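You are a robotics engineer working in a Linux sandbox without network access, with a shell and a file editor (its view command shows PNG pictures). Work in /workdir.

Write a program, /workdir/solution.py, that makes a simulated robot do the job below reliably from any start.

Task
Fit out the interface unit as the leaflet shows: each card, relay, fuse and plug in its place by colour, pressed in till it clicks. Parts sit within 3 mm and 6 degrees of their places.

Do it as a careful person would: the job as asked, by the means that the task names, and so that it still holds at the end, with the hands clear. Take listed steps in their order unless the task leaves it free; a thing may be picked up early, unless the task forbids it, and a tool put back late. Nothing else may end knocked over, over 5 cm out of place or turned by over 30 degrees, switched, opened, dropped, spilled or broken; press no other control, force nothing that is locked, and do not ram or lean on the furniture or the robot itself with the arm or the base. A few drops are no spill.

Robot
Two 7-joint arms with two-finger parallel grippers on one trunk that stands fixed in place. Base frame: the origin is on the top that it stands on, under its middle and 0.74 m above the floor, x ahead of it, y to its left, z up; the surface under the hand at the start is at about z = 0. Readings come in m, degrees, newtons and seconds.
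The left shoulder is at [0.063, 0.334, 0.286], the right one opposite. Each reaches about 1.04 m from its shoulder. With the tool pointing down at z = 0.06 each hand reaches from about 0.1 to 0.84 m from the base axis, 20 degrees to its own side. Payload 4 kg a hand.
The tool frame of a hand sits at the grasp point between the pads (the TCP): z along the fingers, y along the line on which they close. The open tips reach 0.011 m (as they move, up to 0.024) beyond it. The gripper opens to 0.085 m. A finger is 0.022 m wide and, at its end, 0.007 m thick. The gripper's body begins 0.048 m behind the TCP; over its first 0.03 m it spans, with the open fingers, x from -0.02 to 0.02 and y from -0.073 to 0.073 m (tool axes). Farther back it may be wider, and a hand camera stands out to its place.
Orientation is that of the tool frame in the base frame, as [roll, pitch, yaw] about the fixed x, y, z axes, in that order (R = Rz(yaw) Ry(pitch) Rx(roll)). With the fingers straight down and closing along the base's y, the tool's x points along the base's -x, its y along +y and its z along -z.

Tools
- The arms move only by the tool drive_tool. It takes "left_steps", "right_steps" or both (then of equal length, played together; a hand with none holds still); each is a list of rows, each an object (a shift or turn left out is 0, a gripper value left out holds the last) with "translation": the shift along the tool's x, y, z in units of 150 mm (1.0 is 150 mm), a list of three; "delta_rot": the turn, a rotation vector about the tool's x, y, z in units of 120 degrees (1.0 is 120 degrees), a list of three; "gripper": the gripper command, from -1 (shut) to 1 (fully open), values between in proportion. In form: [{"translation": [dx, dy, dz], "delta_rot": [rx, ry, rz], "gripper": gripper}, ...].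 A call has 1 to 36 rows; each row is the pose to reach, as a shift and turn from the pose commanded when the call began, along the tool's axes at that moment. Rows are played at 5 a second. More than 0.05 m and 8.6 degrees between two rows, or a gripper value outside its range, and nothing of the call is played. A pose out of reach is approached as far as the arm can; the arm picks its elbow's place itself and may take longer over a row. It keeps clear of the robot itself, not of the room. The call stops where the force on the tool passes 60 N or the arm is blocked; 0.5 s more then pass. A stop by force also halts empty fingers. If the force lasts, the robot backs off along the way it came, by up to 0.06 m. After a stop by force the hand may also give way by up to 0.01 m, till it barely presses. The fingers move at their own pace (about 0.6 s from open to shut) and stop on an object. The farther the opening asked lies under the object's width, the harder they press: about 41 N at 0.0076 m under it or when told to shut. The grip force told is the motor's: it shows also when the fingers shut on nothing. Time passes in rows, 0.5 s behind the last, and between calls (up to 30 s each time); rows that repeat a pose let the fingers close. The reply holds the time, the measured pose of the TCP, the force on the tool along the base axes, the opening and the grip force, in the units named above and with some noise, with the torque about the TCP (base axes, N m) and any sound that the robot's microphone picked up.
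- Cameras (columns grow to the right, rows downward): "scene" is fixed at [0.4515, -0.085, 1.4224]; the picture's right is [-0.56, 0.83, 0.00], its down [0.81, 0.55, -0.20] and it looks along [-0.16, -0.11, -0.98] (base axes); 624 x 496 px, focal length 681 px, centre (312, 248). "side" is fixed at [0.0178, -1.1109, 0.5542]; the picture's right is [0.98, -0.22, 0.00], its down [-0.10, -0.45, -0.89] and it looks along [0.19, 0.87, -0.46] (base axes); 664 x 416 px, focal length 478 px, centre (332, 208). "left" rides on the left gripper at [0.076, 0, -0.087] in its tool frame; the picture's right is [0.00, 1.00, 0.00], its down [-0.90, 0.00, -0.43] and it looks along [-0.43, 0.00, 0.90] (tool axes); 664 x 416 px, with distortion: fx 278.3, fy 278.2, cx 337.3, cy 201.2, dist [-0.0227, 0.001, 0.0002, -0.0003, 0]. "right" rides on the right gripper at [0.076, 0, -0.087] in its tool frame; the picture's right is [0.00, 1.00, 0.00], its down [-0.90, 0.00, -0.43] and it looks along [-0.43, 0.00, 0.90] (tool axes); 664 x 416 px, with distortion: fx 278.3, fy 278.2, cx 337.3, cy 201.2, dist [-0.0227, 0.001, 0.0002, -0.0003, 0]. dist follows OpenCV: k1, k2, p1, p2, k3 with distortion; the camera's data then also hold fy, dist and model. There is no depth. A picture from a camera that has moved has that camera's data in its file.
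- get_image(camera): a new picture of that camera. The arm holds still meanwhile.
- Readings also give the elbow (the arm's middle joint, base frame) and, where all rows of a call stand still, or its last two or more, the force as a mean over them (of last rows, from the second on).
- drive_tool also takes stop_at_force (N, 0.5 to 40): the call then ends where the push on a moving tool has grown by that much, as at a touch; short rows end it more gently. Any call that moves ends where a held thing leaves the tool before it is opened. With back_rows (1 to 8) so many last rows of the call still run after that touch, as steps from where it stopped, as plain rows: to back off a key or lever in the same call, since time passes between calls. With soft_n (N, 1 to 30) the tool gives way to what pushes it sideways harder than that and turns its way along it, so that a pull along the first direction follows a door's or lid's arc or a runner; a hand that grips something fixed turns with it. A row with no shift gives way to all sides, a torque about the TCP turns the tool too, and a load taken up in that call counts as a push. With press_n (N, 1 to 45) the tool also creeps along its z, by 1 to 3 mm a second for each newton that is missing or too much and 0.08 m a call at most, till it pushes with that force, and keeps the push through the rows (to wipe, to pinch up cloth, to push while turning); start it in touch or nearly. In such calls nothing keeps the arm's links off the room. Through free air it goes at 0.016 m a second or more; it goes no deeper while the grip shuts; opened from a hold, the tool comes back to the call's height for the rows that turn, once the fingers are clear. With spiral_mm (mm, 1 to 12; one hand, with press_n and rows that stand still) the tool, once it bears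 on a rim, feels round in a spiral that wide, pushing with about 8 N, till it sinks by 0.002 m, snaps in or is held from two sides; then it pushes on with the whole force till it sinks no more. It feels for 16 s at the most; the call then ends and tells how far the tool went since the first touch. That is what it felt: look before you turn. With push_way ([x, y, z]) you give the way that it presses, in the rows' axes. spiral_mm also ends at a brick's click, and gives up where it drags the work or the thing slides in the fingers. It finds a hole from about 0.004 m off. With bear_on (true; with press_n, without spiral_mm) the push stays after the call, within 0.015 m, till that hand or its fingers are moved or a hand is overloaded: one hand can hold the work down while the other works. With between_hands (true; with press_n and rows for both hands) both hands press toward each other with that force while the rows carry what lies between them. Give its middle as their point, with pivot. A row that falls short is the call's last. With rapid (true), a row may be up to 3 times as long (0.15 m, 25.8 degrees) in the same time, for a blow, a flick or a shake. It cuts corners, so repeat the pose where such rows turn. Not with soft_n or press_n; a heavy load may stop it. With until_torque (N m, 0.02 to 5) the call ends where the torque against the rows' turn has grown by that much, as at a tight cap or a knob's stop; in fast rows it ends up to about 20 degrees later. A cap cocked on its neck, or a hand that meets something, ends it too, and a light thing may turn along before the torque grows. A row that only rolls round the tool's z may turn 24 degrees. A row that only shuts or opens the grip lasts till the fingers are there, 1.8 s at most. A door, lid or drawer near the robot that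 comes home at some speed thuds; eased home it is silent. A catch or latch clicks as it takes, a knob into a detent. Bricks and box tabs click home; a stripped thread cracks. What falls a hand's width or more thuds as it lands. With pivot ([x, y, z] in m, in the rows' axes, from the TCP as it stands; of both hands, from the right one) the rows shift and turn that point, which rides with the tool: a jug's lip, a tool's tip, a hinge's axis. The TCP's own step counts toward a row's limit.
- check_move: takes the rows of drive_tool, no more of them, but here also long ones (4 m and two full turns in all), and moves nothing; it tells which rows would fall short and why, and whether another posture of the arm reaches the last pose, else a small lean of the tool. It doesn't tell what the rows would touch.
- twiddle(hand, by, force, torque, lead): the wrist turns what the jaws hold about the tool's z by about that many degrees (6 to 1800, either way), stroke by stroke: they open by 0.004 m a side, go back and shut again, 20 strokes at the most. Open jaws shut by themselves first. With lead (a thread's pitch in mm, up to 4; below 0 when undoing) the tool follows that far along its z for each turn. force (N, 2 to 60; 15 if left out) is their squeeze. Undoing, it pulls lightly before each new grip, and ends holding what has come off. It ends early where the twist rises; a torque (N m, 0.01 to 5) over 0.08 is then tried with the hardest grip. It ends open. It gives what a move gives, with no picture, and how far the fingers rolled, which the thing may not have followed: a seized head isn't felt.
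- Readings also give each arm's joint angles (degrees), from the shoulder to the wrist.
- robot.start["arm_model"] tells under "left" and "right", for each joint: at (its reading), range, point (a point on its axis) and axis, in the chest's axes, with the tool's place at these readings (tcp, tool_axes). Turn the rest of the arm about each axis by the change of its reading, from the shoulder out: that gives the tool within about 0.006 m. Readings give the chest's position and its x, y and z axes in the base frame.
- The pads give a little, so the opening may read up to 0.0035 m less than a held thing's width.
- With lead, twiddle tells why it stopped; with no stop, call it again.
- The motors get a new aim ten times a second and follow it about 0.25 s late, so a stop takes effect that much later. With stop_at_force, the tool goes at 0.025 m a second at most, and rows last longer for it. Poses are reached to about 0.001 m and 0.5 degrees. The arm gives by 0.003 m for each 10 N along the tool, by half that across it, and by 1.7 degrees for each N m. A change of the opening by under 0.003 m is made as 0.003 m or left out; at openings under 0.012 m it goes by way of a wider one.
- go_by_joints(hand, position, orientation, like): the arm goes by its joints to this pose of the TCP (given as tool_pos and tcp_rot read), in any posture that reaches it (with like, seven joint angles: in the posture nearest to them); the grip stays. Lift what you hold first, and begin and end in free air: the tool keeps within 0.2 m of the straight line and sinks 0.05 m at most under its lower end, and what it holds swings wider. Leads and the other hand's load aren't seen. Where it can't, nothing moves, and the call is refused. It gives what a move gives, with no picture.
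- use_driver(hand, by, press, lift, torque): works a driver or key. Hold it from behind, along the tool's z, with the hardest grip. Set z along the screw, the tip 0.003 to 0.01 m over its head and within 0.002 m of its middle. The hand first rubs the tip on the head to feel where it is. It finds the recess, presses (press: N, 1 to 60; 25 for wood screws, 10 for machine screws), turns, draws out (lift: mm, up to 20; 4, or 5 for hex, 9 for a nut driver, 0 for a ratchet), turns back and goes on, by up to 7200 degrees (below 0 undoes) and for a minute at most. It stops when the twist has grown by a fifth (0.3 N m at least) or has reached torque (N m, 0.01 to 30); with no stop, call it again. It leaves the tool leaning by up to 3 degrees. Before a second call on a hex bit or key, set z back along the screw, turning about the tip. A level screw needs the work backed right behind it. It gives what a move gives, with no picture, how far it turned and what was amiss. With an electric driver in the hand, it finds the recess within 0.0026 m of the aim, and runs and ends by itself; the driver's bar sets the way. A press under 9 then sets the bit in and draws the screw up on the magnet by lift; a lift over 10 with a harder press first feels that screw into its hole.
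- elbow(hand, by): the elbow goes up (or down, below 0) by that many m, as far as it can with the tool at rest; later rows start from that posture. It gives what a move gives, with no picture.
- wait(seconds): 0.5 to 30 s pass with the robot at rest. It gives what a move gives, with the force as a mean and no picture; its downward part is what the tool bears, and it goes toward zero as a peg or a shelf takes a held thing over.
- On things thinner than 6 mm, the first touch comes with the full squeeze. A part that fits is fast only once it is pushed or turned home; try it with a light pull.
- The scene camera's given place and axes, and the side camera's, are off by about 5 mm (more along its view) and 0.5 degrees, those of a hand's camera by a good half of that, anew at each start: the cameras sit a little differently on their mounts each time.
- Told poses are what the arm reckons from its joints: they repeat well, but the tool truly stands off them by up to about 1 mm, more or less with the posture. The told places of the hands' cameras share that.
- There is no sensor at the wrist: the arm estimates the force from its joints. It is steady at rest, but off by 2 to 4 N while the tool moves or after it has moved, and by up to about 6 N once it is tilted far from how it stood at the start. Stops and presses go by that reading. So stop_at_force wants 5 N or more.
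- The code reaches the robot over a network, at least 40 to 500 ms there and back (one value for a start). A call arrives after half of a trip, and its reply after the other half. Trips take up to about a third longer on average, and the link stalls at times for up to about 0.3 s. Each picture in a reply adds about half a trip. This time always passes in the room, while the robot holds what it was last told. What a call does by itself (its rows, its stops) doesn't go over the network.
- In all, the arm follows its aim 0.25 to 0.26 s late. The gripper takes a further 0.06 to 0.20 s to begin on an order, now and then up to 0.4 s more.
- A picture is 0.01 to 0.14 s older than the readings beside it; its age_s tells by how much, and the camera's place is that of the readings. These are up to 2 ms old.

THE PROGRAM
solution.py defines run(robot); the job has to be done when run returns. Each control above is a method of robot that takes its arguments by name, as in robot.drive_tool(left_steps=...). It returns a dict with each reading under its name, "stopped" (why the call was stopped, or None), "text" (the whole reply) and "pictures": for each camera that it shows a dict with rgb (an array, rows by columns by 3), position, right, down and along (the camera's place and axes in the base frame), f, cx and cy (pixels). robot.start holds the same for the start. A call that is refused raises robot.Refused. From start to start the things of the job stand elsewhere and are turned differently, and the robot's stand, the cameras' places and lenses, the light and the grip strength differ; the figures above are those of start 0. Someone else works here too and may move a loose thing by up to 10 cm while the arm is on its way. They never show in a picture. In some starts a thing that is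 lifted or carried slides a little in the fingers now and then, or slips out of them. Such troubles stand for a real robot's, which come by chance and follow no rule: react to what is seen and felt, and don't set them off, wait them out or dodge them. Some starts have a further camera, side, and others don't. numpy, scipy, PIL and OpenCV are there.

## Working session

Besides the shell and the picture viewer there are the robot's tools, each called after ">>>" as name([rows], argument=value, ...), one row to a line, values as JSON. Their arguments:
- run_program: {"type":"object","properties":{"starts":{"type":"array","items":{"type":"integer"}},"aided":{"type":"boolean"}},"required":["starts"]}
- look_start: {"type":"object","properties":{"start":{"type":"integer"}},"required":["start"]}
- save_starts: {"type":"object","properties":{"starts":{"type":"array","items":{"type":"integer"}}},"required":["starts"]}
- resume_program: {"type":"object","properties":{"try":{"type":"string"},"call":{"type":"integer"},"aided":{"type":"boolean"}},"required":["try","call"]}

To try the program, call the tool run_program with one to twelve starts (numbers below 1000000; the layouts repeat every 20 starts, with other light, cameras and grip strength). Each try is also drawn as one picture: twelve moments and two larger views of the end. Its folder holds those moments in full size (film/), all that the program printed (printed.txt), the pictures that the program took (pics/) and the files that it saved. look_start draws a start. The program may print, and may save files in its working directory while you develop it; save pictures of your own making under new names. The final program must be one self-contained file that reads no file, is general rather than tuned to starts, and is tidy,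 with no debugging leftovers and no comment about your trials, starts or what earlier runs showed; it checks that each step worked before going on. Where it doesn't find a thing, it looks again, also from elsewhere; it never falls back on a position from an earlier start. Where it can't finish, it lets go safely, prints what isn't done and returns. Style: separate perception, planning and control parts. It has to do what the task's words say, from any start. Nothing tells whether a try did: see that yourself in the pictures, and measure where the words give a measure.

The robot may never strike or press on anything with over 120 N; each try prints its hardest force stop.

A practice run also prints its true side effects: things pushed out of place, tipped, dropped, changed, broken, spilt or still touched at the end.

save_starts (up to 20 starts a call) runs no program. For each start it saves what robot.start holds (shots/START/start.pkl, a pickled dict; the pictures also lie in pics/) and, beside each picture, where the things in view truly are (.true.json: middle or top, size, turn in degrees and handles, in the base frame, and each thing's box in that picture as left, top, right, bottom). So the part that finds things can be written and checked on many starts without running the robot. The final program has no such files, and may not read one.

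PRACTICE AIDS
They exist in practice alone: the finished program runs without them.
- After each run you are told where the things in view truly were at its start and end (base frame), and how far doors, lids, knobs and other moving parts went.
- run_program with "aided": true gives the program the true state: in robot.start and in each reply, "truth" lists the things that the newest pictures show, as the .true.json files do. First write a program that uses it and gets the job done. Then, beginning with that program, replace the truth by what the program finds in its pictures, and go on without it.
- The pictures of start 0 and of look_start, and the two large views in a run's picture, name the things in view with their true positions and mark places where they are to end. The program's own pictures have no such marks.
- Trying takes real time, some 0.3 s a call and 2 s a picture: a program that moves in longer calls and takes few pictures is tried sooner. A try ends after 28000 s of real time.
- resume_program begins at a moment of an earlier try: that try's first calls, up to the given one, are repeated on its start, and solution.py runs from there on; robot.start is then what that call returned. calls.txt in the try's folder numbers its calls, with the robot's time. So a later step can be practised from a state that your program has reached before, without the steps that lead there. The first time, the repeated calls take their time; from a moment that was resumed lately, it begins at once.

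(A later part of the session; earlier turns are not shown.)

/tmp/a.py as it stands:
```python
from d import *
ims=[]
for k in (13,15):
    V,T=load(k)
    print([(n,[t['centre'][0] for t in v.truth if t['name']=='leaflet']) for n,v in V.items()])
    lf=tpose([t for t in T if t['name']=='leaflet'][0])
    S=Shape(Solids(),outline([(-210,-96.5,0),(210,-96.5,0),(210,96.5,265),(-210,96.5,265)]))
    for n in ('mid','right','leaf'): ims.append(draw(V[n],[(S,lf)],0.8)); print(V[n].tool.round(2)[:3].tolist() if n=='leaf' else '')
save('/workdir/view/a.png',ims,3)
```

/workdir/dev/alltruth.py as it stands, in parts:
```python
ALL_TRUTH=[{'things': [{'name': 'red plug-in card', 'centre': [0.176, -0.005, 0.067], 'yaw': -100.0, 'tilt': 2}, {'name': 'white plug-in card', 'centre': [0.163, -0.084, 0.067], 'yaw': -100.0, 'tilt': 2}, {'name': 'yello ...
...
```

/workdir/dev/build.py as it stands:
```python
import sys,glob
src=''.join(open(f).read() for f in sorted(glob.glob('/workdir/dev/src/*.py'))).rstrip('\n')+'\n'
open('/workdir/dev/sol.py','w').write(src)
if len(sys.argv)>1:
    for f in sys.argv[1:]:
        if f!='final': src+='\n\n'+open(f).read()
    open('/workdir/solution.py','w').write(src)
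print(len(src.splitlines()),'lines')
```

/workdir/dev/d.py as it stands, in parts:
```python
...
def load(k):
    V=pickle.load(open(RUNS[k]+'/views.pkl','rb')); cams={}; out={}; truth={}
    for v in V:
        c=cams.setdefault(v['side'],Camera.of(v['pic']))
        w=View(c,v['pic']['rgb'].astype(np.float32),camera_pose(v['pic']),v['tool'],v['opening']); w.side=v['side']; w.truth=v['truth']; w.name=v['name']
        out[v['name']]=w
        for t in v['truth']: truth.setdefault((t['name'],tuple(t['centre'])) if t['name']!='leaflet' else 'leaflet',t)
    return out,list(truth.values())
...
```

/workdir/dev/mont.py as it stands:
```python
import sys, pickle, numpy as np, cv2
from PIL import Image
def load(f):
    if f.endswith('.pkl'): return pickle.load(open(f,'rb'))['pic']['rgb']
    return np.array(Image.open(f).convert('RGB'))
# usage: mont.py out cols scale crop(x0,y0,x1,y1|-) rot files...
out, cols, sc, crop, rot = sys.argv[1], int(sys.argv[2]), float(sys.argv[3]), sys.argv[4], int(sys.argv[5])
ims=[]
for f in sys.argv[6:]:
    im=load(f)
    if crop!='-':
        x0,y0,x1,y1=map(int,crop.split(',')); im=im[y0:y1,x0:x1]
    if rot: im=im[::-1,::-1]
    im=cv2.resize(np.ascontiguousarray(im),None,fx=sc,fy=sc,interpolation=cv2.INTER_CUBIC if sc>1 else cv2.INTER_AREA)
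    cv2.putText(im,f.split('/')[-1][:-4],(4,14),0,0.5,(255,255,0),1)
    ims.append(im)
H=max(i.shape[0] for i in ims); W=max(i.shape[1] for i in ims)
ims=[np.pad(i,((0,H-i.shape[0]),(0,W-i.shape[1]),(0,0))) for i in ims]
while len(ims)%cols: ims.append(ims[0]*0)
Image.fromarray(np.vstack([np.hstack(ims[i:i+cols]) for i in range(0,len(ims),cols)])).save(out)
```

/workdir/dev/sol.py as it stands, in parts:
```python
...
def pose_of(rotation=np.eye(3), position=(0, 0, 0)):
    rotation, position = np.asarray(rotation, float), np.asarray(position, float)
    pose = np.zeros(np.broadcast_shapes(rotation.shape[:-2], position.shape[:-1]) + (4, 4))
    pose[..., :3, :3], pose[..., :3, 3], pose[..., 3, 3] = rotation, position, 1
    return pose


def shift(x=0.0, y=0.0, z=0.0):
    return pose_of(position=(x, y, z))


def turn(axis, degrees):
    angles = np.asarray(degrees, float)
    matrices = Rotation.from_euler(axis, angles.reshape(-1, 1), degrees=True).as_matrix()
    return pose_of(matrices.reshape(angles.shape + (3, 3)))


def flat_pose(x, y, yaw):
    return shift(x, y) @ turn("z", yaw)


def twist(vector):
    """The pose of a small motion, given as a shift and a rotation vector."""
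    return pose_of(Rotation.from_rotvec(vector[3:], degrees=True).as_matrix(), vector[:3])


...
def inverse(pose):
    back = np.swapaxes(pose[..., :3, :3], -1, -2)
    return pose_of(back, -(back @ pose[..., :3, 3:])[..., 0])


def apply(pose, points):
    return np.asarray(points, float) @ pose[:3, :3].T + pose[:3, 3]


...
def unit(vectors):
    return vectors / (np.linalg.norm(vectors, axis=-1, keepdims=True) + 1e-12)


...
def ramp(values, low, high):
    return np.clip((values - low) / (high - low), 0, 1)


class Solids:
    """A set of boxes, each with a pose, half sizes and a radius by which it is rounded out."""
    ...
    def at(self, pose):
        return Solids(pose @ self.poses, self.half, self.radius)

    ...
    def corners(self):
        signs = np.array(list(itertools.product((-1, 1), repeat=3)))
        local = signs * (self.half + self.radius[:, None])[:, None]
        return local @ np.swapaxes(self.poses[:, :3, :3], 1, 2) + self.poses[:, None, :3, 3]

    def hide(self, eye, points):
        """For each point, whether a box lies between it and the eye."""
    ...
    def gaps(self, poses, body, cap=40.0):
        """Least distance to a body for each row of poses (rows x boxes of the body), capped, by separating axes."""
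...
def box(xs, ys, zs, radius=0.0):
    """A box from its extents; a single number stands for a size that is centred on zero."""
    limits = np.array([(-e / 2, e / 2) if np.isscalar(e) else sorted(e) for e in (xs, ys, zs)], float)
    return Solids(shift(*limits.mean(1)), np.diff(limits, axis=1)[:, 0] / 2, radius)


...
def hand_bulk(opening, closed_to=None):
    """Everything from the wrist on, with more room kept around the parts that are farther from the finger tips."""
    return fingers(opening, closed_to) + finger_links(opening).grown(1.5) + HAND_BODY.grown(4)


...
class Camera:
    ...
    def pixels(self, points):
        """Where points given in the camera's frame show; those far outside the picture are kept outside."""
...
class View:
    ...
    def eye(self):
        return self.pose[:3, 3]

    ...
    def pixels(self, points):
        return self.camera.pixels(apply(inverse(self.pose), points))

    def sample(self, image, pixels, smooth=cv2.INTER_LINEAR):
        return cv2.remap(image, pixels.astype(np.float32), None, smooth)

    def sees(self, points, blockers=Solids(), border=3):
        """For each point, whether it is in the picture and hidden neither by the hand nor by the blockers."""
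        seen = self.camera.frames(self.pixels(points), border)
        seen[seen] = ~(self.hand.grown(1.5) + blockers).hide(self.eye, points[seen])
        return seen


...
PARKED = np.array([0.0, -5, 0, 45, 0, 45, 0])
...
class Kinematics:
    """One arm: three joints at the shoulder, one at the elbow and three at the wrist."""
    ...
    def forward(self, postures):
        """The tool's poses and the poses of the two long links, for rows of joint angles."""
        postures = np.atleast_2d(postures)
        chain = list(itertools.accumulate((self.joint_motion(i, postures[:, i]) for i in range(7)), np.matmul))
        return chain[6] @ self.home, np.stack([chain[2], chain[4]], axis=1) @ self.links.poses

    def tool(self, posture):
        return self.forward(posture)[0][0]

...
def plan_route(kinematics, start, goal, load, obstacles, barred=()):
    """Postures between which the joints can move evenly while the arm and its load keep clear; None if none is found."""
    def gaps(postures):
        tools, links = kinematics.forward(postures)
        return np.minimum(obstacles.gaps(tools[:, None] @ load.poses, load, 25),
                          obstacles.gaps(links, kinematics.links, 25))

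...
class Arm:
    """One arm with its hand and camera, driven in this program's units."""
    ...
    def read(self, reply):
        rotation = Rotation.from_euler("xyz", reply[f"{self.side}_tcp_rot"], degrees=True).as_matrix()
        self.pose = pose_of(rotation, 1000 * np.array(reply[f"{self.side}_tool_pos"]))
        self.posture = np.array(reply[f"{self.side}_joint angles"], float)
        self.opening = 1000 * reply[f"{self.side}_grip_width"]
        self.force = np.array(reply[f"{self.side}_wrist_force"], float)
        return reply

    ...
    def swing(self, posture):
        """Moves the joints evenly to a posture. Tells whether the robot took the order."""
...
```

View /workdir/view/a.png

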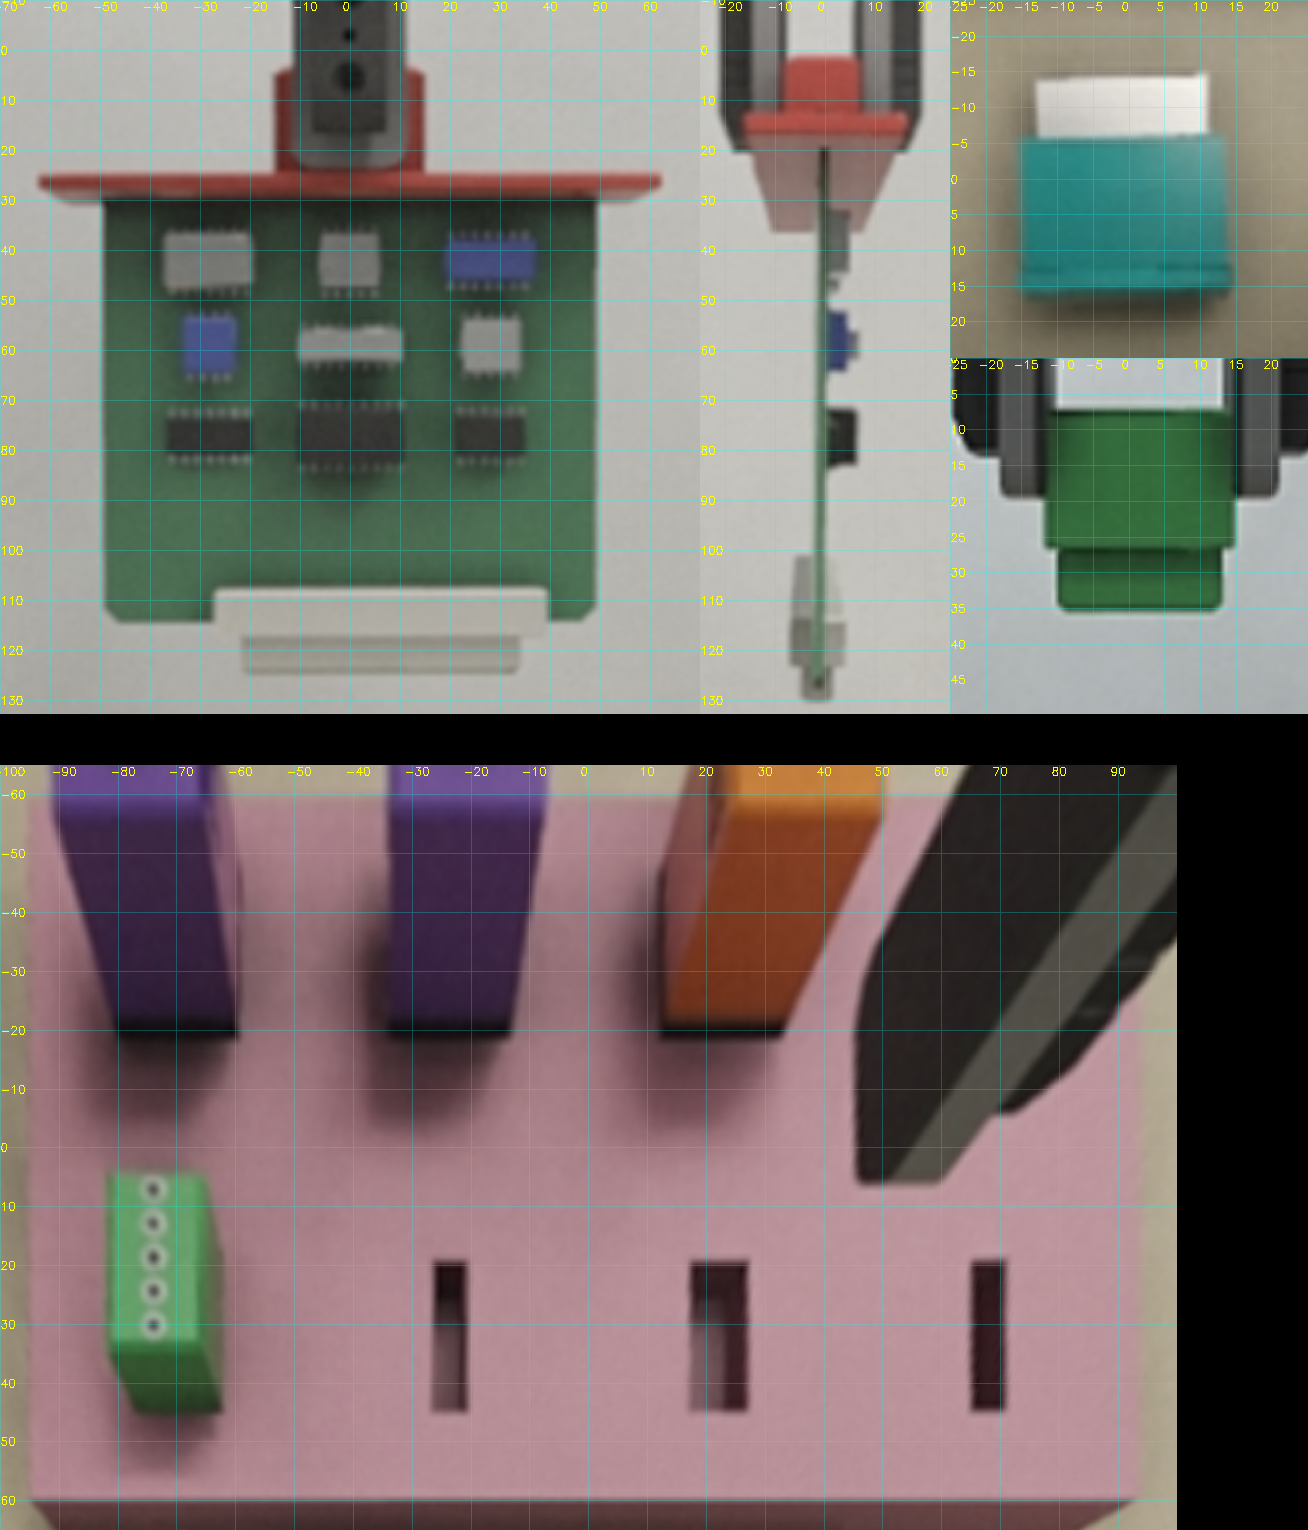

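```bash
cd /workdir; cp /tmp/a.py dev/t.py; python3 dev/t.py
```

```text
[('mid', [0.547]), ('right', [0.547]), ('near', [0.547]), ('calR0', [0.547]), ('calR1', [0.547]), ('calR2', [0.547]), ('holder', [0.547]), ('part0', [0.547]), ('part1', []), ('part2', [0.547]), ('leaf', [0.547]), ('left', []), ('rack', []), ('calL0', [0.563]), ('calL1', [0.563]), ('calL2', [0.563])]


[[0.17, -0.82, 0.55, 387.4], [-0.52, -0.55, -0.66, -84.9], [0.84, -0.17, -0.51, 117.9]]
[('mid', [0.537]), ('right', [0.537]), ('near', []), ('calR0', [0.537]), ('calR1', [0.537]), ('calR2', [0.537]), ('holder', [0.537]), ('part0', [0.537]), ('part1', [0.537]), ('part2', [0.537]), ('leaf', [0.537]), ('left', []), ('rack', []), ('calL0', [0.541]), ('calL1', [0.541]), ('calL2', [0.541])]


[[-0.56, -0.77, 0.31, 433.1], [-0.83, 0.5, -0.26, -239.5], [0.04, -0.4, -0.91, 177.3]]
```

View /workdir/view/a.png

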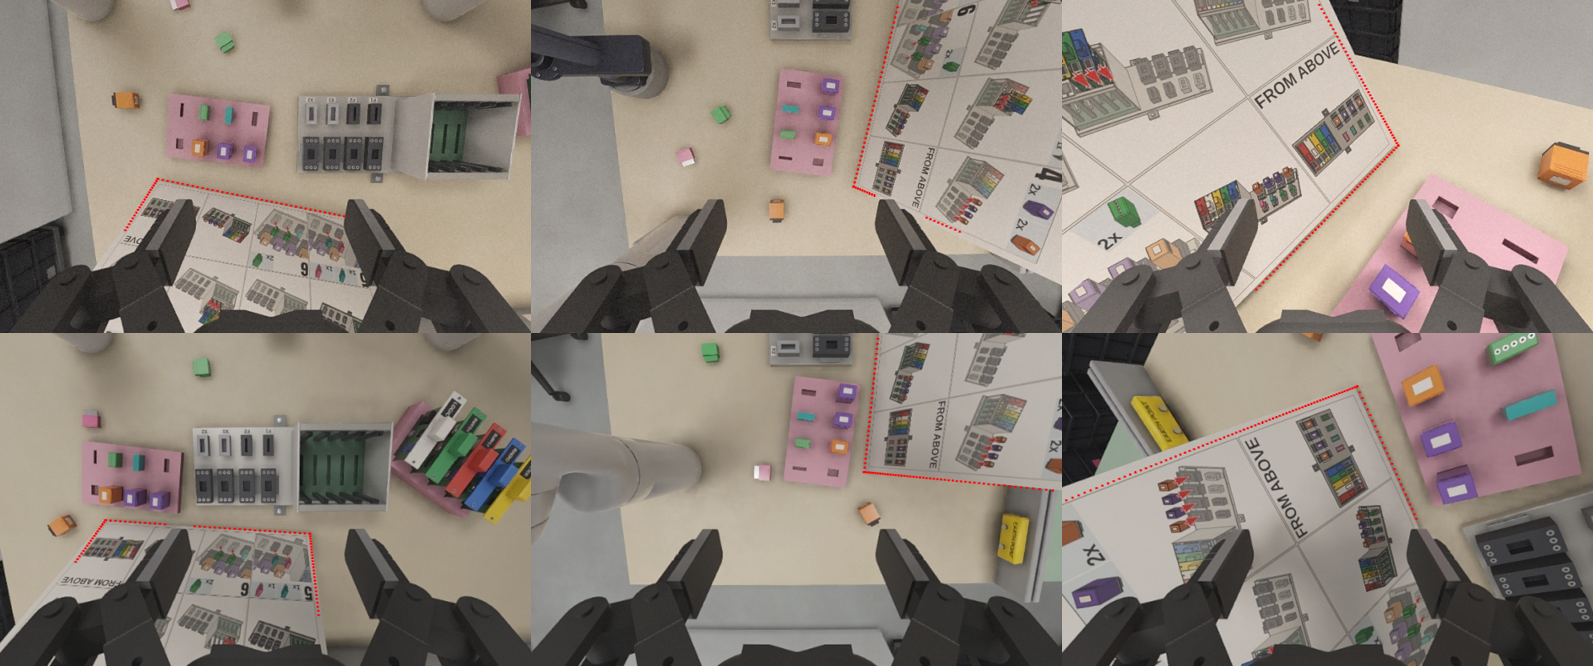

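```bash
cd /workdir; cat > dev/exp5.py <<'EOF'
def run(robot):
    robot.start.setdefault('x',0)
    print(list(robot.start.keys()))
    import pickle
    st=pickle.load(open('/workdir/shots/13/start.pkl','rb'))
    arm=Arm.__new__(Arm); arm.robot=robot; arm.side='right'
    arm.kinematics=Kinematics(st['arm_model']['right'],pose_of(np.eye(3),1000*np.array(st['chest position'])))
    arm.read(robot.drive_tool(right_steps=[{}]))
    pose=flat_pose(547,-41,-102)
    leaf=box(420,(0,120),(0,325)).at(pose@shift(0,-97)@turn('x',-36))
    goal=np.r_[PARKED[:4],arm.posture[4],PARKED[5],arm.posture[6]]
    b=hand_bulk(85)
    print(arm.posture,goal)
    route=plan_route(arm.kinematics,arm.posture,goal,b,leaf)
    for q in route:
        P=np.linspace(arm.posture,q,20)
        print('leg',q.round(),leaf.gaps(arm.kinematics.forward(P)[0][:,None]@b.poses,b,200).round())
        legs=int(np.abs(q-arm.posture)[:6].max()/50)+1
        for s in np.linspace(arm.posture,q,legs+1)[1:]:
            arm.swing(s); print(s.round(),arm.posture)
    print([t['centre'] for t in robot.get_image(camera='scene')['truth'] if t['name']=='leaflet'])
EOF
python3 dev/build.py dev/exp5.py
```

```text
652 lines
```

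>>> resume_program(try="011_start33", call=25, aided=true)

```text
start 33: the program ran to its end; ended at 61 s after 4 calls; force stops 0; side effects: none; picture: runs/012_start33/film.png
truly, at the start (base frame, m): red plug-in card middle [0.234, 0.558, 0.067], turned -73.0 degrees; white plug-in card middle [0.257, 0.482, 0.067], turned -73.0 degrees; yellow plug-in card middle [0.211, 0.635, 0.067], turned -73.0 degrees; green plug-in card middle [0.245, 0.52, 0.067], turned -73.0 degrees; blue plug-in card middle [0.222, 0.597, 0.067], turned -73.0 degrees; orange relay middle [0.341, -0.126, 0.03], turned -97.0 degrees; purple relay middle [0.352, -0.035, 0.03], turned -97.0 degrees; purple relay middle [0.347, -0.081, 0.03], turned -97.0 degrees; orange relay middle [0.253, -0.275, 0.011], turned 91.0 degrees; pink fuse middle [0.074, -0.164, 0.005], turned -71.0 degrees; teal fuse middle [0.283, -0.073, 0.022], turned -97.0 degrees; green terminal plug middle [0.15, -0.081, 0.008], turned 31.0 degrees; green terminal plug middle [0.277, -0.119, 0.022], turned -97.0 degrees; leaflet middle [0.547, -0.041, 0.133], turned -102.0 degrees; relay holder middle [0.312, -0.1, 0.008], turned -97.0 degrees; card holder middle [0.233, 0.56, 0.02], turned -73.0 degrees
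truly, at the end (base frame, m): red plug-in card middle [0.234, 0.558, 0.067], turned -73.0 degrees; white plug-in card middle [0.257, 0.482, 0.067], turned -73.0 degrees; yellow plug-in card middle [0.211, 0.635, 0.067], turned -73.0 degrees; green plug-in card middle [0.245, 0.52, 0.067], turned -73.0 degrees; blue plug-in card middle [0.222, 0.597, 0.067], turned -73.0 degrees; orange relay middle [0.341, -0.126, 0.03], turned -97.0 degrees; purple relay middle [0.352, -0.035, 0.03], turned -97.0 degrees; purple relay middle [0.347, -0.081, 0.03], turned -97.0 degrees; orange relay middle [0.253, -0.275, 0.011], turned 91.0 degrees; pink fuse middle [0.074, -0.164, 0.005], turned -71.0 degrees; teal fuse middle [0.283, -0.073, 0.022], turned -97.0 degrees; green terminal plug middle [0.15, -0.081, 0.008], turned 31.0 degrees; green terminal plug middle [0.277, -0.119, 0.022], turned -97.0 degrees
['stopped', 'text', 'clock', 'left_tool_pos', 'left_tcp_rot', 'left_wrist_force', 'left_moment', 'left_grip_width', 'left_grip_force', 'left_joint angles', 'left_elbow', 'right_tool_pos', 'right_tcp_rot', 'right_wrist_force', 'right_moment', 'right_grip_width', 'right_grip_force', 'right_joint angles', 'right_elbow', 'chest position', 'chest axes', 'taken', 'truth', 'pictures', 'arm_model', 'x']
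[  94.3   56.    37.9  101.8   25.4   59.7 -143.6] [   0.    -5.     0.    45.    25.4   45.  -143.6]
leg [   0.   -5.    0.   45.   25.   45. -144.] [ 75  62  51  41  32  25  20  23  46  65 116 173 200 200 200 200 200 200
 200 200]
[  47.   26.   19.   73.   25.   52. -144.] [  47.5   25.7   19.7   73.    24.8   52.6 -143.2]
[   0.   -5.    0.   45.   25.   45. -144.] [   2.2   -5.2    2.    45.3   25.5   44.8 -143.5]
[]
```

View /workdir/runs/012_start33/film.png

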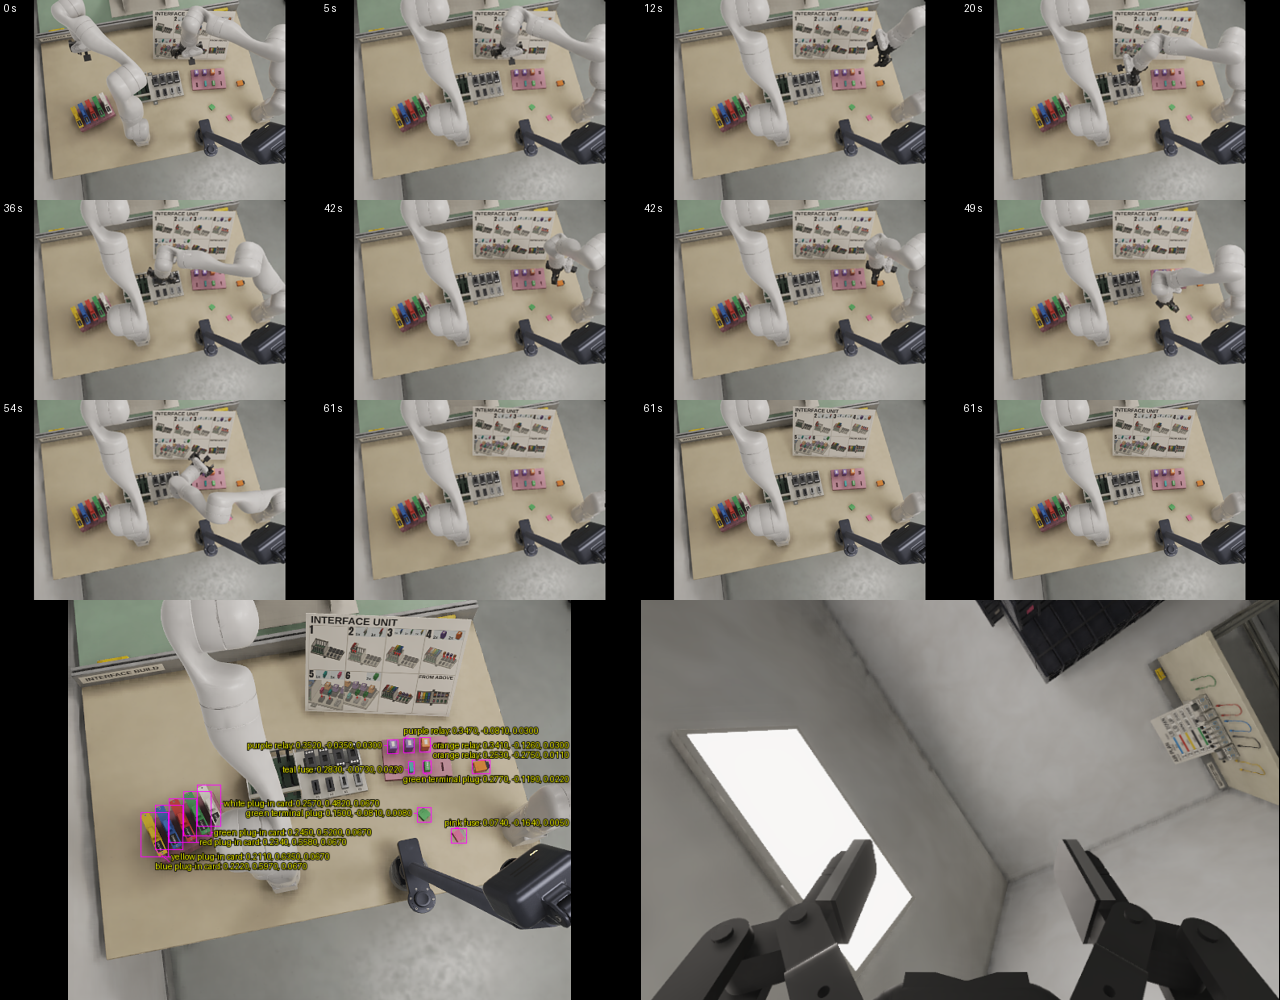

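```bash
cd /workdir; ls runs/012_start33/film runs/012_start33/pics; cat runs/012_start33/calls.txt | tail -5
```

```text
runs/012_start33/film:
00_0s.png
01_5s.png
02_12s.png
03_20s.png
04_36s.png
05_42s.png
06_42s.png
07_49s.png
08_54s.png
09_61s.png
10_61s.png
11_61s.png

runs/012_start33/pics:
032_right.json
032_right.png
038_scene.json
038_scene.png
25 53.1 s get_image
26 54.0 s drive_tool
27 56.9 s go_by_joints
28 60.5 s go_by_joints
29 60.7 s get_image
```

```bash
cd /workdir; python3 - <<'EOF'
p='dev/exp5.py'; s=open(p).read()
s=s.replace("    print(list(robot.start.keys()))\n","")
s=s[:s.index("    route=plan_route")]+'''    a=robot.get_image(camera='scene')['pictures']['scene']['rgb']
    for s in np.linspace(arm.posture,goal,21)[1:13]:
        arm.swing(s)
        r=robot.get_image(camera='right')
        print(s.round(),np.abs(arm.posture-s).max().round(1),leaf.gaps(arm.pose[None,None]@b.poses,b,200).round(),arm.force,[t['centre'] for t in r['truth'] if t['name']=='leaflet'])
    arm.swing(goal)
    c=robot.get_image(camera='scene')['pictures']['scene']['rgb']
    cv2.imwrite('diff.png',np.hstack([a,c,cv2.absdiff(a,c)])[...,::-1])
'''
open(p,'w').write(s)
EOF
python3 dev/build.py dev/exp5.py
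```

```text
651 lines
```

>>> resume_program(try="011_start33", call=25, aided=true)

```text
start 33: the program ran to its end; ended at 73 s after 28 calls; force stops 0; side effects: none; picture: runs/013_start33/film.png
truly, at the start (base frame, m): red plug-in card middle [0.234, 0.558, 0.067], turned -73.0 degrees; white plug-in card middle [0.257, 0.482, 0.067], turned -73.0 degrees; yellow plug-in card middle [0.211, 0.635, 0.067], turned -73.0 degrees; green plug-in card middle [0.245, 0.52, 0.067], turned -73.0 degrees; blue plug-in card middle [0.222, 0.597, 0.067], turned -73.0 degrees; orange relay middle [0.341, -0.126, 0.03], turned -97.0 degrees; purple relay middle [0.352, -0.035, 0.03], turned -97.0 degrees; purple relay middle [0.347, -0.081, 0.03], turned -97.0 degrees; orange relay middle [0.253, -0.275, 0.011], turned 91.0 degrees; pink fuse middle [0.074, -0.164, 0.005], turned -71.0 degrees; teal fuse middle [0.283, -0.073, 0.022], turned -97.0 degrees; green terminal plug middle [0.15, -0.081, 0.008], turned 31.0 degrees; green terminal plug middle [0.277, -0.119, 0.022], turned -97.0 degrees; leaflet middle [0.547, -0.041, 0.133], turned -102.0 degrees; relay holder middle [0.312, -0.1, 0.008], turned -97.0 degrees; card holder middle [0.233, 0.56, 0.02], turned -73.0 degrees
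truly, at the end (base frame, m): red plug-in card middle [0.234, 0.558, 0.067], turned -73.0 degrees; white plug-in card middle [0.257, 0.482, 0.067], turned -73.0 degrees; yellow plug-in card middle [0.211, 0.635, 0.067], turned -73.0 degrees; green plug-in card middle [0.245, 0.52, 0.067], turned -73.0 degrees; blue plug-in card middle [0.222, 0.597, 0.067], turned -73.0 degrees; orange relay middle [0.341, -0.126, 0.03], turned -97.0 degrees; purple relay middle [0.352, -0.035, 0.03], turned -97.0 degrees; purple relay middle [0.347, -0.081, 0.03], turned -97.0 degrees; orange relay middle [0.253, -0.275, 0.011], turned 91.0 degrees; pink fuse middle [0.074, -0.164, 0.005], turned -71.0 degrees; teal fuse middle [0.283, -0.073, 0.022], turned -97.0 degrees; green terminal plug middle [0.15, -0.081, 0.008], turned 31.0 degrees; green terminal plug middle [0.277, -0.119, 0.022], turned -97.0 degrees
[  94.3   56.    37.9  101.8   25.4   59.7 -143.6] [   0.    -5.     0.    45.    25.4   45.  -143.6]
[  90.   53.   36.   99.   25.   59. -144.] 0.9 [63] [ 0.7 -2.1 -0.3] [[0.547, -0.041, 0.133]]
[  85.   50.   34.   96.   25.   58. -144.] 0.8 [52] [-0.7 -1.9  0.2] [[0.547, -0.041, 0.133]]
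[  80.   47.   32.   93.   25.   57. -144.] 0.3 [42] [-0.4 -1.3  0. ] [[0.547, -0.041, 0.133]]
[  75.   44.   30.   90.   25.   57. -144.] 0.4 [33] [-1.1 -1.8 -0.6] [[0.547, -0.041, 0.133]]
[  71.   41.   28.   88.   25.   56. -144.] 1.0 [26] [-1.  -2.1 -0.5] [[0.547, -0.041, 0.133]]
[  66.   38.   27.   85.   25.   55. -144.] 0.5 [22] [-2.6 -1.4  0.4] [[0.555, -0.041, 0.133], [0.906, 0.17, 0.133]]
[  61.   35.   25.   82.   25.   55. -144.] 0.8 [18] [-1.5 -2.9  0.4] [[0.563, -0.042, 0.133], [0.906, 0.17, 0.133]]
[  57.   32.   23.   79.   25.   54. -144.] 1.1 [47] [-0.9 -1.8  0.6] [[0.563, -0.042, 0.133], [0.906, 0.17, 0.133]]
[  52.   29.   21.   76.   25.   53. -144.] 1.2 [51] [-1.3  0.  -0.2] [[0.563, -0.042, 0.133], [0.906, 0.17, 0.133]]
[  47.   26.   19.   73.   25.   52. -144.] 0.9 [89] [-1.1 -0.2  0. ] [[0.563, -0.042, 0.133]]
[  42.   22.   17.   71.   25.   52. -144.] 0.8 [143] [-0.9 -0.9 -1.2] [[0.563, -0.042, 0.133]]
[  38.   19.   15.   68.   25.   51. -144.] 0.4 [196] [-1.4 -0.8  1.9] []
```

```bash
cd /workdir; cat > dev/t.py <<'EOF'
from d import *
st=pickle.load(open('/workdir/shots/13/start.pkl','rb'))
K=Kinematics(st['arm_model']['right'],pose_of(np.eye(3),1000*np.array(st['chest position'])))
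a=np.array([94.3,56,37.9,101.8,25.4,59.7,-143.6]); g=np.array([0,-5,0,45,25.4,45,-143.6])
face=flat_pose(547,-41,-102)@shift(0,-97)@turn('x',-36)
b=hand_bulk(85)
for q in np.linspace(a,g,21)[4:9]:
    T=K.tool(q); C=b.at(inverse(face)@T).corners()
    i=np.unravel_index(C[...,1].argmax(),C.shape[:2]); print(T[:3,3],T[:3,2],i,C[i], C[...,1].max(1).round())
EOF
python3 dev/t.py; ls runs/013_start33/pics | head -30;  python3 dev/mont.py view/a.png 3 0.8 - 0 $(ls runs/013_start33/pics/*right.png | sed -n 3,8p)
```

```text
[487.33 -36.5  164.17] [ 0.48 -0.46 -0.75] (np.int64(0), np.int64(1)) [-21.92 -34.16 182.88] [ -34.  -37.  -73.  -81.  -54.  -71. -103. -116.  -75. -132. -120. -161. -138. -174.]
[517.65 -31.76 189.59] [ 0.49 -0.39 -0.78] (np.int64(0), np.int64(1)) [-30.84 -27.1  223.52] [ -27.  -30.  -64.  -72.  -48.  -65.  -95. -109.  -69. -127. -115. -155. -128. -170.]
[548.95 -31.55 220.53] [ 0.51 -0.33 -0.79] (np.int64(0), np.int64(1)) [-35.11 -21.99 269.83] [ -22.  -25.  -56.  -65.  -44.  -62.  -88. -102.  -66. -124. -112. -151. -121. -168.]
[580.35 -36.46 256.81] [ 0.54 -0.27 -0.8 ] (np.int64(0), np.int64(1)) [-33.97 -19.37 321.11] [ -19.  -23.  -51.  -59.  -43.  -61.  -83.  -98.  -65. -123. -111. -149. -117. -168.]
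[610.8  -46.89 298.16] [ 0.57 -0.22 -0.79] (np.int64(0), np.int64(1)) [-26.82 -19.9  376.48] [ -20.  -24.  -47.  -55.  -46.  -63.  -81.  -96.  -68. -126. -113. -151. -115. -172.]
033_right.json
033_right.png
035_scene.json
035_scene.png
037_right.json
037_right.png
039_right.json
039_right.png
041_right.json
041_right.png
044_right.json
044_right.png
046_right.json
046_right.png
048_right.json
048_right.png
050_right.json
050_right.png
053_right.json
053_right.png
055_right.json
055_right.png
057_right.json
057_right.png
059_right.json
059_right.png
062_right.json
062_right.png
064_scene.json
064_scene.png
```

View /workdir/view/a.png

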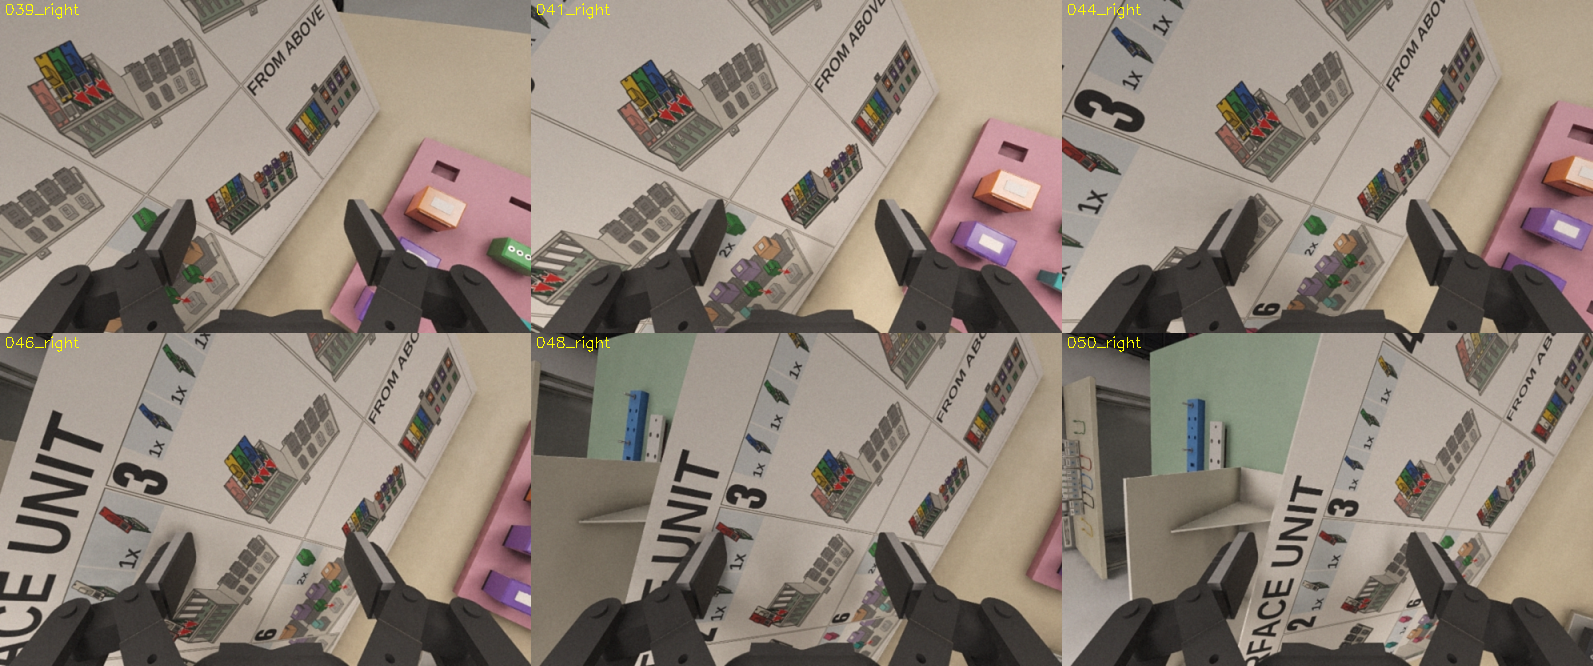

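```bash
cd /workdir; cat > dev/src/22_fit.py <<'EOF'
# ======================================================================================================================
# Perception: fitting a model to the edges in pictures
# ======================================================================================================================


@dataclass
class Fit:
    """A fitted pose; seen is the share of the model's edges that are in view, support that of these which showed."""
    pose: np.ndarray
    support: float = 0.0
    seen: float = 0.0


def edge_samples(view, shape, pose, blockers):
    """Points along the edges that should show in the view, their normals in the picture, and their share of all."""
    ends = apply(pose, shape.edges)
    spans = np.diff(view.pixels(ends), axis=1)[:, 0]
    counts = np.clip(np.linalg.norm(spans, axis=1) / 3, 0, 40).round().astype(int)
    edge = np.repeat(np.arange(len(ends)), counts)
    along = (np.arange(len(edge)) - (np.cumsum(counts) - counts)[edge] + 0.75) / (counts[edge] + 0.5)
    points = ends[edge, 0] + (ends[edge, 1] - ends[edge, 0]) * along[:, None]
    facing = ~shape.solids.at(pose).hide(view.eye, points)
    points, edge = points[facing], edge[facing]
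    seen = view.sees(points, blockers, 6)
    return points[seen], unit(spans[edge[seen]]) @ [[0, 1], [-1, 0]], seen.sum() / max(len(seen), 1)


def nearest_edges(view, pixels, normals, reach):
    """How far along its normal each pixel is from an edge in the picture, and how distinct that edge is (0 to 1)."""
    steps = np.arange(-reach - 1, reach + 1.01, 0.5)
    lines = pixels[:, None] + normals[:, None] * steps[:, None]
    tangents = (normals @ [[0, 1], [-1, 0]])[:, None]
    profiles = np.mean([view.sample(view.image, lines + side * tangents, cv2.INTER_CUBIC) for side in (-1, 0, 1)], 0)
    slopes = np.linalg.norm(profiles[:, 2:] - profiles[:, :-2], axis=-1) / np.sqrt(3)
    before, here, after, steps = slopes[:, :-2], slopes[:, 1:-1], slopes[:, 2:], steps[2:-2]
    merits = ((here >= before) & (here > after) & (here > 2.5)) * np.sqrt(here) * np.exp(-1.4 * (steps / reach) ** 2)
    best = np.arange(len(pixels)), merits.argmax(1)
    offsets = steps[best[1]] + 0.25 * (before - after)[best] / np.minimum((before - 2 * here + after)[best], -1e-6)
    return offsets, ramp(here[best], 2, 10) * (merits[best] > 0)


def fit_edges(views, shape, pose, frame, spread, blockers=Solids(), reaches=(4, 2.5, 1.5), mount_spread=np.zeros(6)):
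    """Moves a shape until its edges lie on those in the views.

    The shape may shift along and turn about the axes of the frame by about the spread. With a mount spread the views'
    camera is free to move on its mount too, and keeps the correction that is found.
    """
    spreads = np.r_[spread, mount_spread]
    free = np.flatnonzero(spreads)
    camera, first_correction = views[0].camera, views[0].camera.correction
    state, result = np.zeros(12), Fit(pose)

    def place(values):
        if np.any(mount_spread):
            camera.correction = first_correction @ twist(values[6:])
        return frame @ twist(values[:6]) @ inverse(frame) @ pose

    for reach in reaches:
        current, targets, shares = place(state), [], []
        for view in views:
            points, normals, share = edge_samples(view, shape, current, blockers)
            shares.append(share)
            if len(points):
                offsets, weights = nearest_edges(view, view.pixels(points), normals, reach)
                goals = (view.pixels(points) * normals).sum(1) + offsets
                targets.append((view, apply(inverse(current), points), normals, goals, weights))
        if not targets:
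            break

        def errors(values):
            moved = place(values)
            return np.concatenate([(view.pixels(apply(moved, points)) * normals).sum(1) - goals
                                   for view, points, normals, goals, _ in targets])

        start, weights = errors(state), np.concatenate([target[-1] for target in targets])
        slopes = np.array([errors(state + 0.01 * np.eye(12)[i]) - start for i in free]).reshape(-1, len(start)).T / 0.01
        prior, step = np.diag(spreads[free] ** -2.0), np.zeros(len(free))
        for scale in reach * np.array([0.6, 0.4, 0.3, 0.25, 0.25, 0.25]):
            weighted = slopes.T * weights / (1 + ((start + slopes @ step) / scale) ** 2) ** 2
            step = np.linalg.solve(weighted @ slopes + prior, -weighted @ start - prior @ state[free])
        state[free] += step
        support = np.mean(weights * np.exp(-((start + slopes @ step) / 0.7) ** 2))
        result = Fit(place(state), support, max(shares))
    return result


def fit_on_bench(views, shape, pose, spread, **options):
    """Fits a shape that can only slide and turn on a level surface, by about so many millimetres and degrees."""
    return fit_edges(views, shape, pose, shift(*pose[:3, 3]), (spread[0], spread[0], 0, 0, 0, spread[1]), **options)


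EOF
cat > dev/t.py <<'EOF'
from d import *
from alltruth import ALL_TRUTH
for k in range(0,20,3):
    V,T=load(k); uy=ALL_TRUTH[k]['unit_y']
    P=np.array([(x,y,0) for x in range(0,640,8) for y in range(uy-560,uy+560,8)],float)
    s=''
    for n,v in V.items():
        p=P[v.sees(P)]; c=v.sample(v.image,v.pixels(p)[None])[0]
        ch=np.log(c[:,[0,2]]+1)-np.log(c[:,1:2]+1)
        m=np.median(ch[(ch[:,0]-ch[:,1]>0.12)&(ch[:,0]-ch[:,1]<0.6)],0)
        for it in range(5): sel=np.linalg.norm(ch-m,axis=1)<0.05; m=ch[sel].mean(0)
        s+=' %s(%d,%d,%d)'%(n[:4],m[0]*100,m[1]*100,np.median(c[sel,1]))
    print(k,s)
EOF
python3 dev/t.py
```

```text
0  mid(10,-19,136) righ(9,-16,165) near(9,-16,167) calR(10,-18,137) calR(9,-17,155) calR(9,-16,153) hold(9,-17,152) part(9,-17,145) part(9,-17,163) part(9,-17,151) part(9,-17,138) leaf(10,-18,131) left(12,-19,146) rack(12,-19,129) calL(11,-18,142) calL(11,-18,148) calL(12,-18,126)
3  mid(9,-17,153) righ(8,-16,157) near(9,-17,157) calR(9,-18,149) calR(9,-16,147) calR(9,-18,130) hold(9,-17,148) part(8,-16,146) part(9,-16,144) part(8,-15,176) part(8,-16,161) part(9,-17,137) part(8,-17,155) part(9,-16,160) leaf(9,-17,150) left(6,-15,151) rack(7,-16,135) calL(7,-15,155) calL(6,-13,187) calL(6,-16,149)
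6  mid(2,-9,143) righ(2,-8,155) near(2,-9,157) calR(2,-9,148) calR(2,-9,170) calR(2,-9,160) hold(2,-8,163) part(2,-8,170) part(2,-9,155) part(2,-8,156) leaf(2,-8,161) left(3,-10,130) rack(3,-10,126) calL(2,-8,158) calL(3,-9,147) calL(2,-8,155)
9  mid(9,-16,145) righ(8,-15,169) near(9,-16,152) calR(9,-17,139) calR(9,-16,156) calR(9,-17,158) hold(9,-16,148) part(9,-15,176) part(9,-16,164) part(8,-15,172) part(9,-15,157) part(9,-17,148) leaf(8,-14,171) left(10,-15,129) rack(11,-16,136) calL(10,-15,135) calL(10,-14,134) calL(10,-15,134)/workdir/dev/t.py:11: RuntimeWarning: Mean of empty slice.
  for it in range(5): sel=np.linalg.norm(ch-m,axis=1)<0.05; m=ch[sel].mean(0)
numpy/_core/_methods.py:136: RuntimeWarning: invalid value encountered in divide
  ret = um.true_divide(
numpy/_core/fromnumeric.py:3860: RuntimeWarning: Mean of empty slice.
  return _methods._mean(a, axis=axis, dtype=dtype,
numpy/_core/_methods.py:144: RuntimeWarning: invalid value encountered in divide
  ret = ret.dtype.type(ret / rcount)
Traceback (most recent call last):
  File "/workdir/dev/t.py", line 12, in <module>
    s+=' %s(%d,%d,%d)'%(n[:4],m[0]*100,m[1]*100,np.median(c[sel,1]))
       ~~~~~~~~~~~~~~~^~~~~~~~~~~~~~~~~~~~~~~~~~~~~~~~~~~~~~~~~~~~~~
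ValueError: cannot convert float NaN to integer
```

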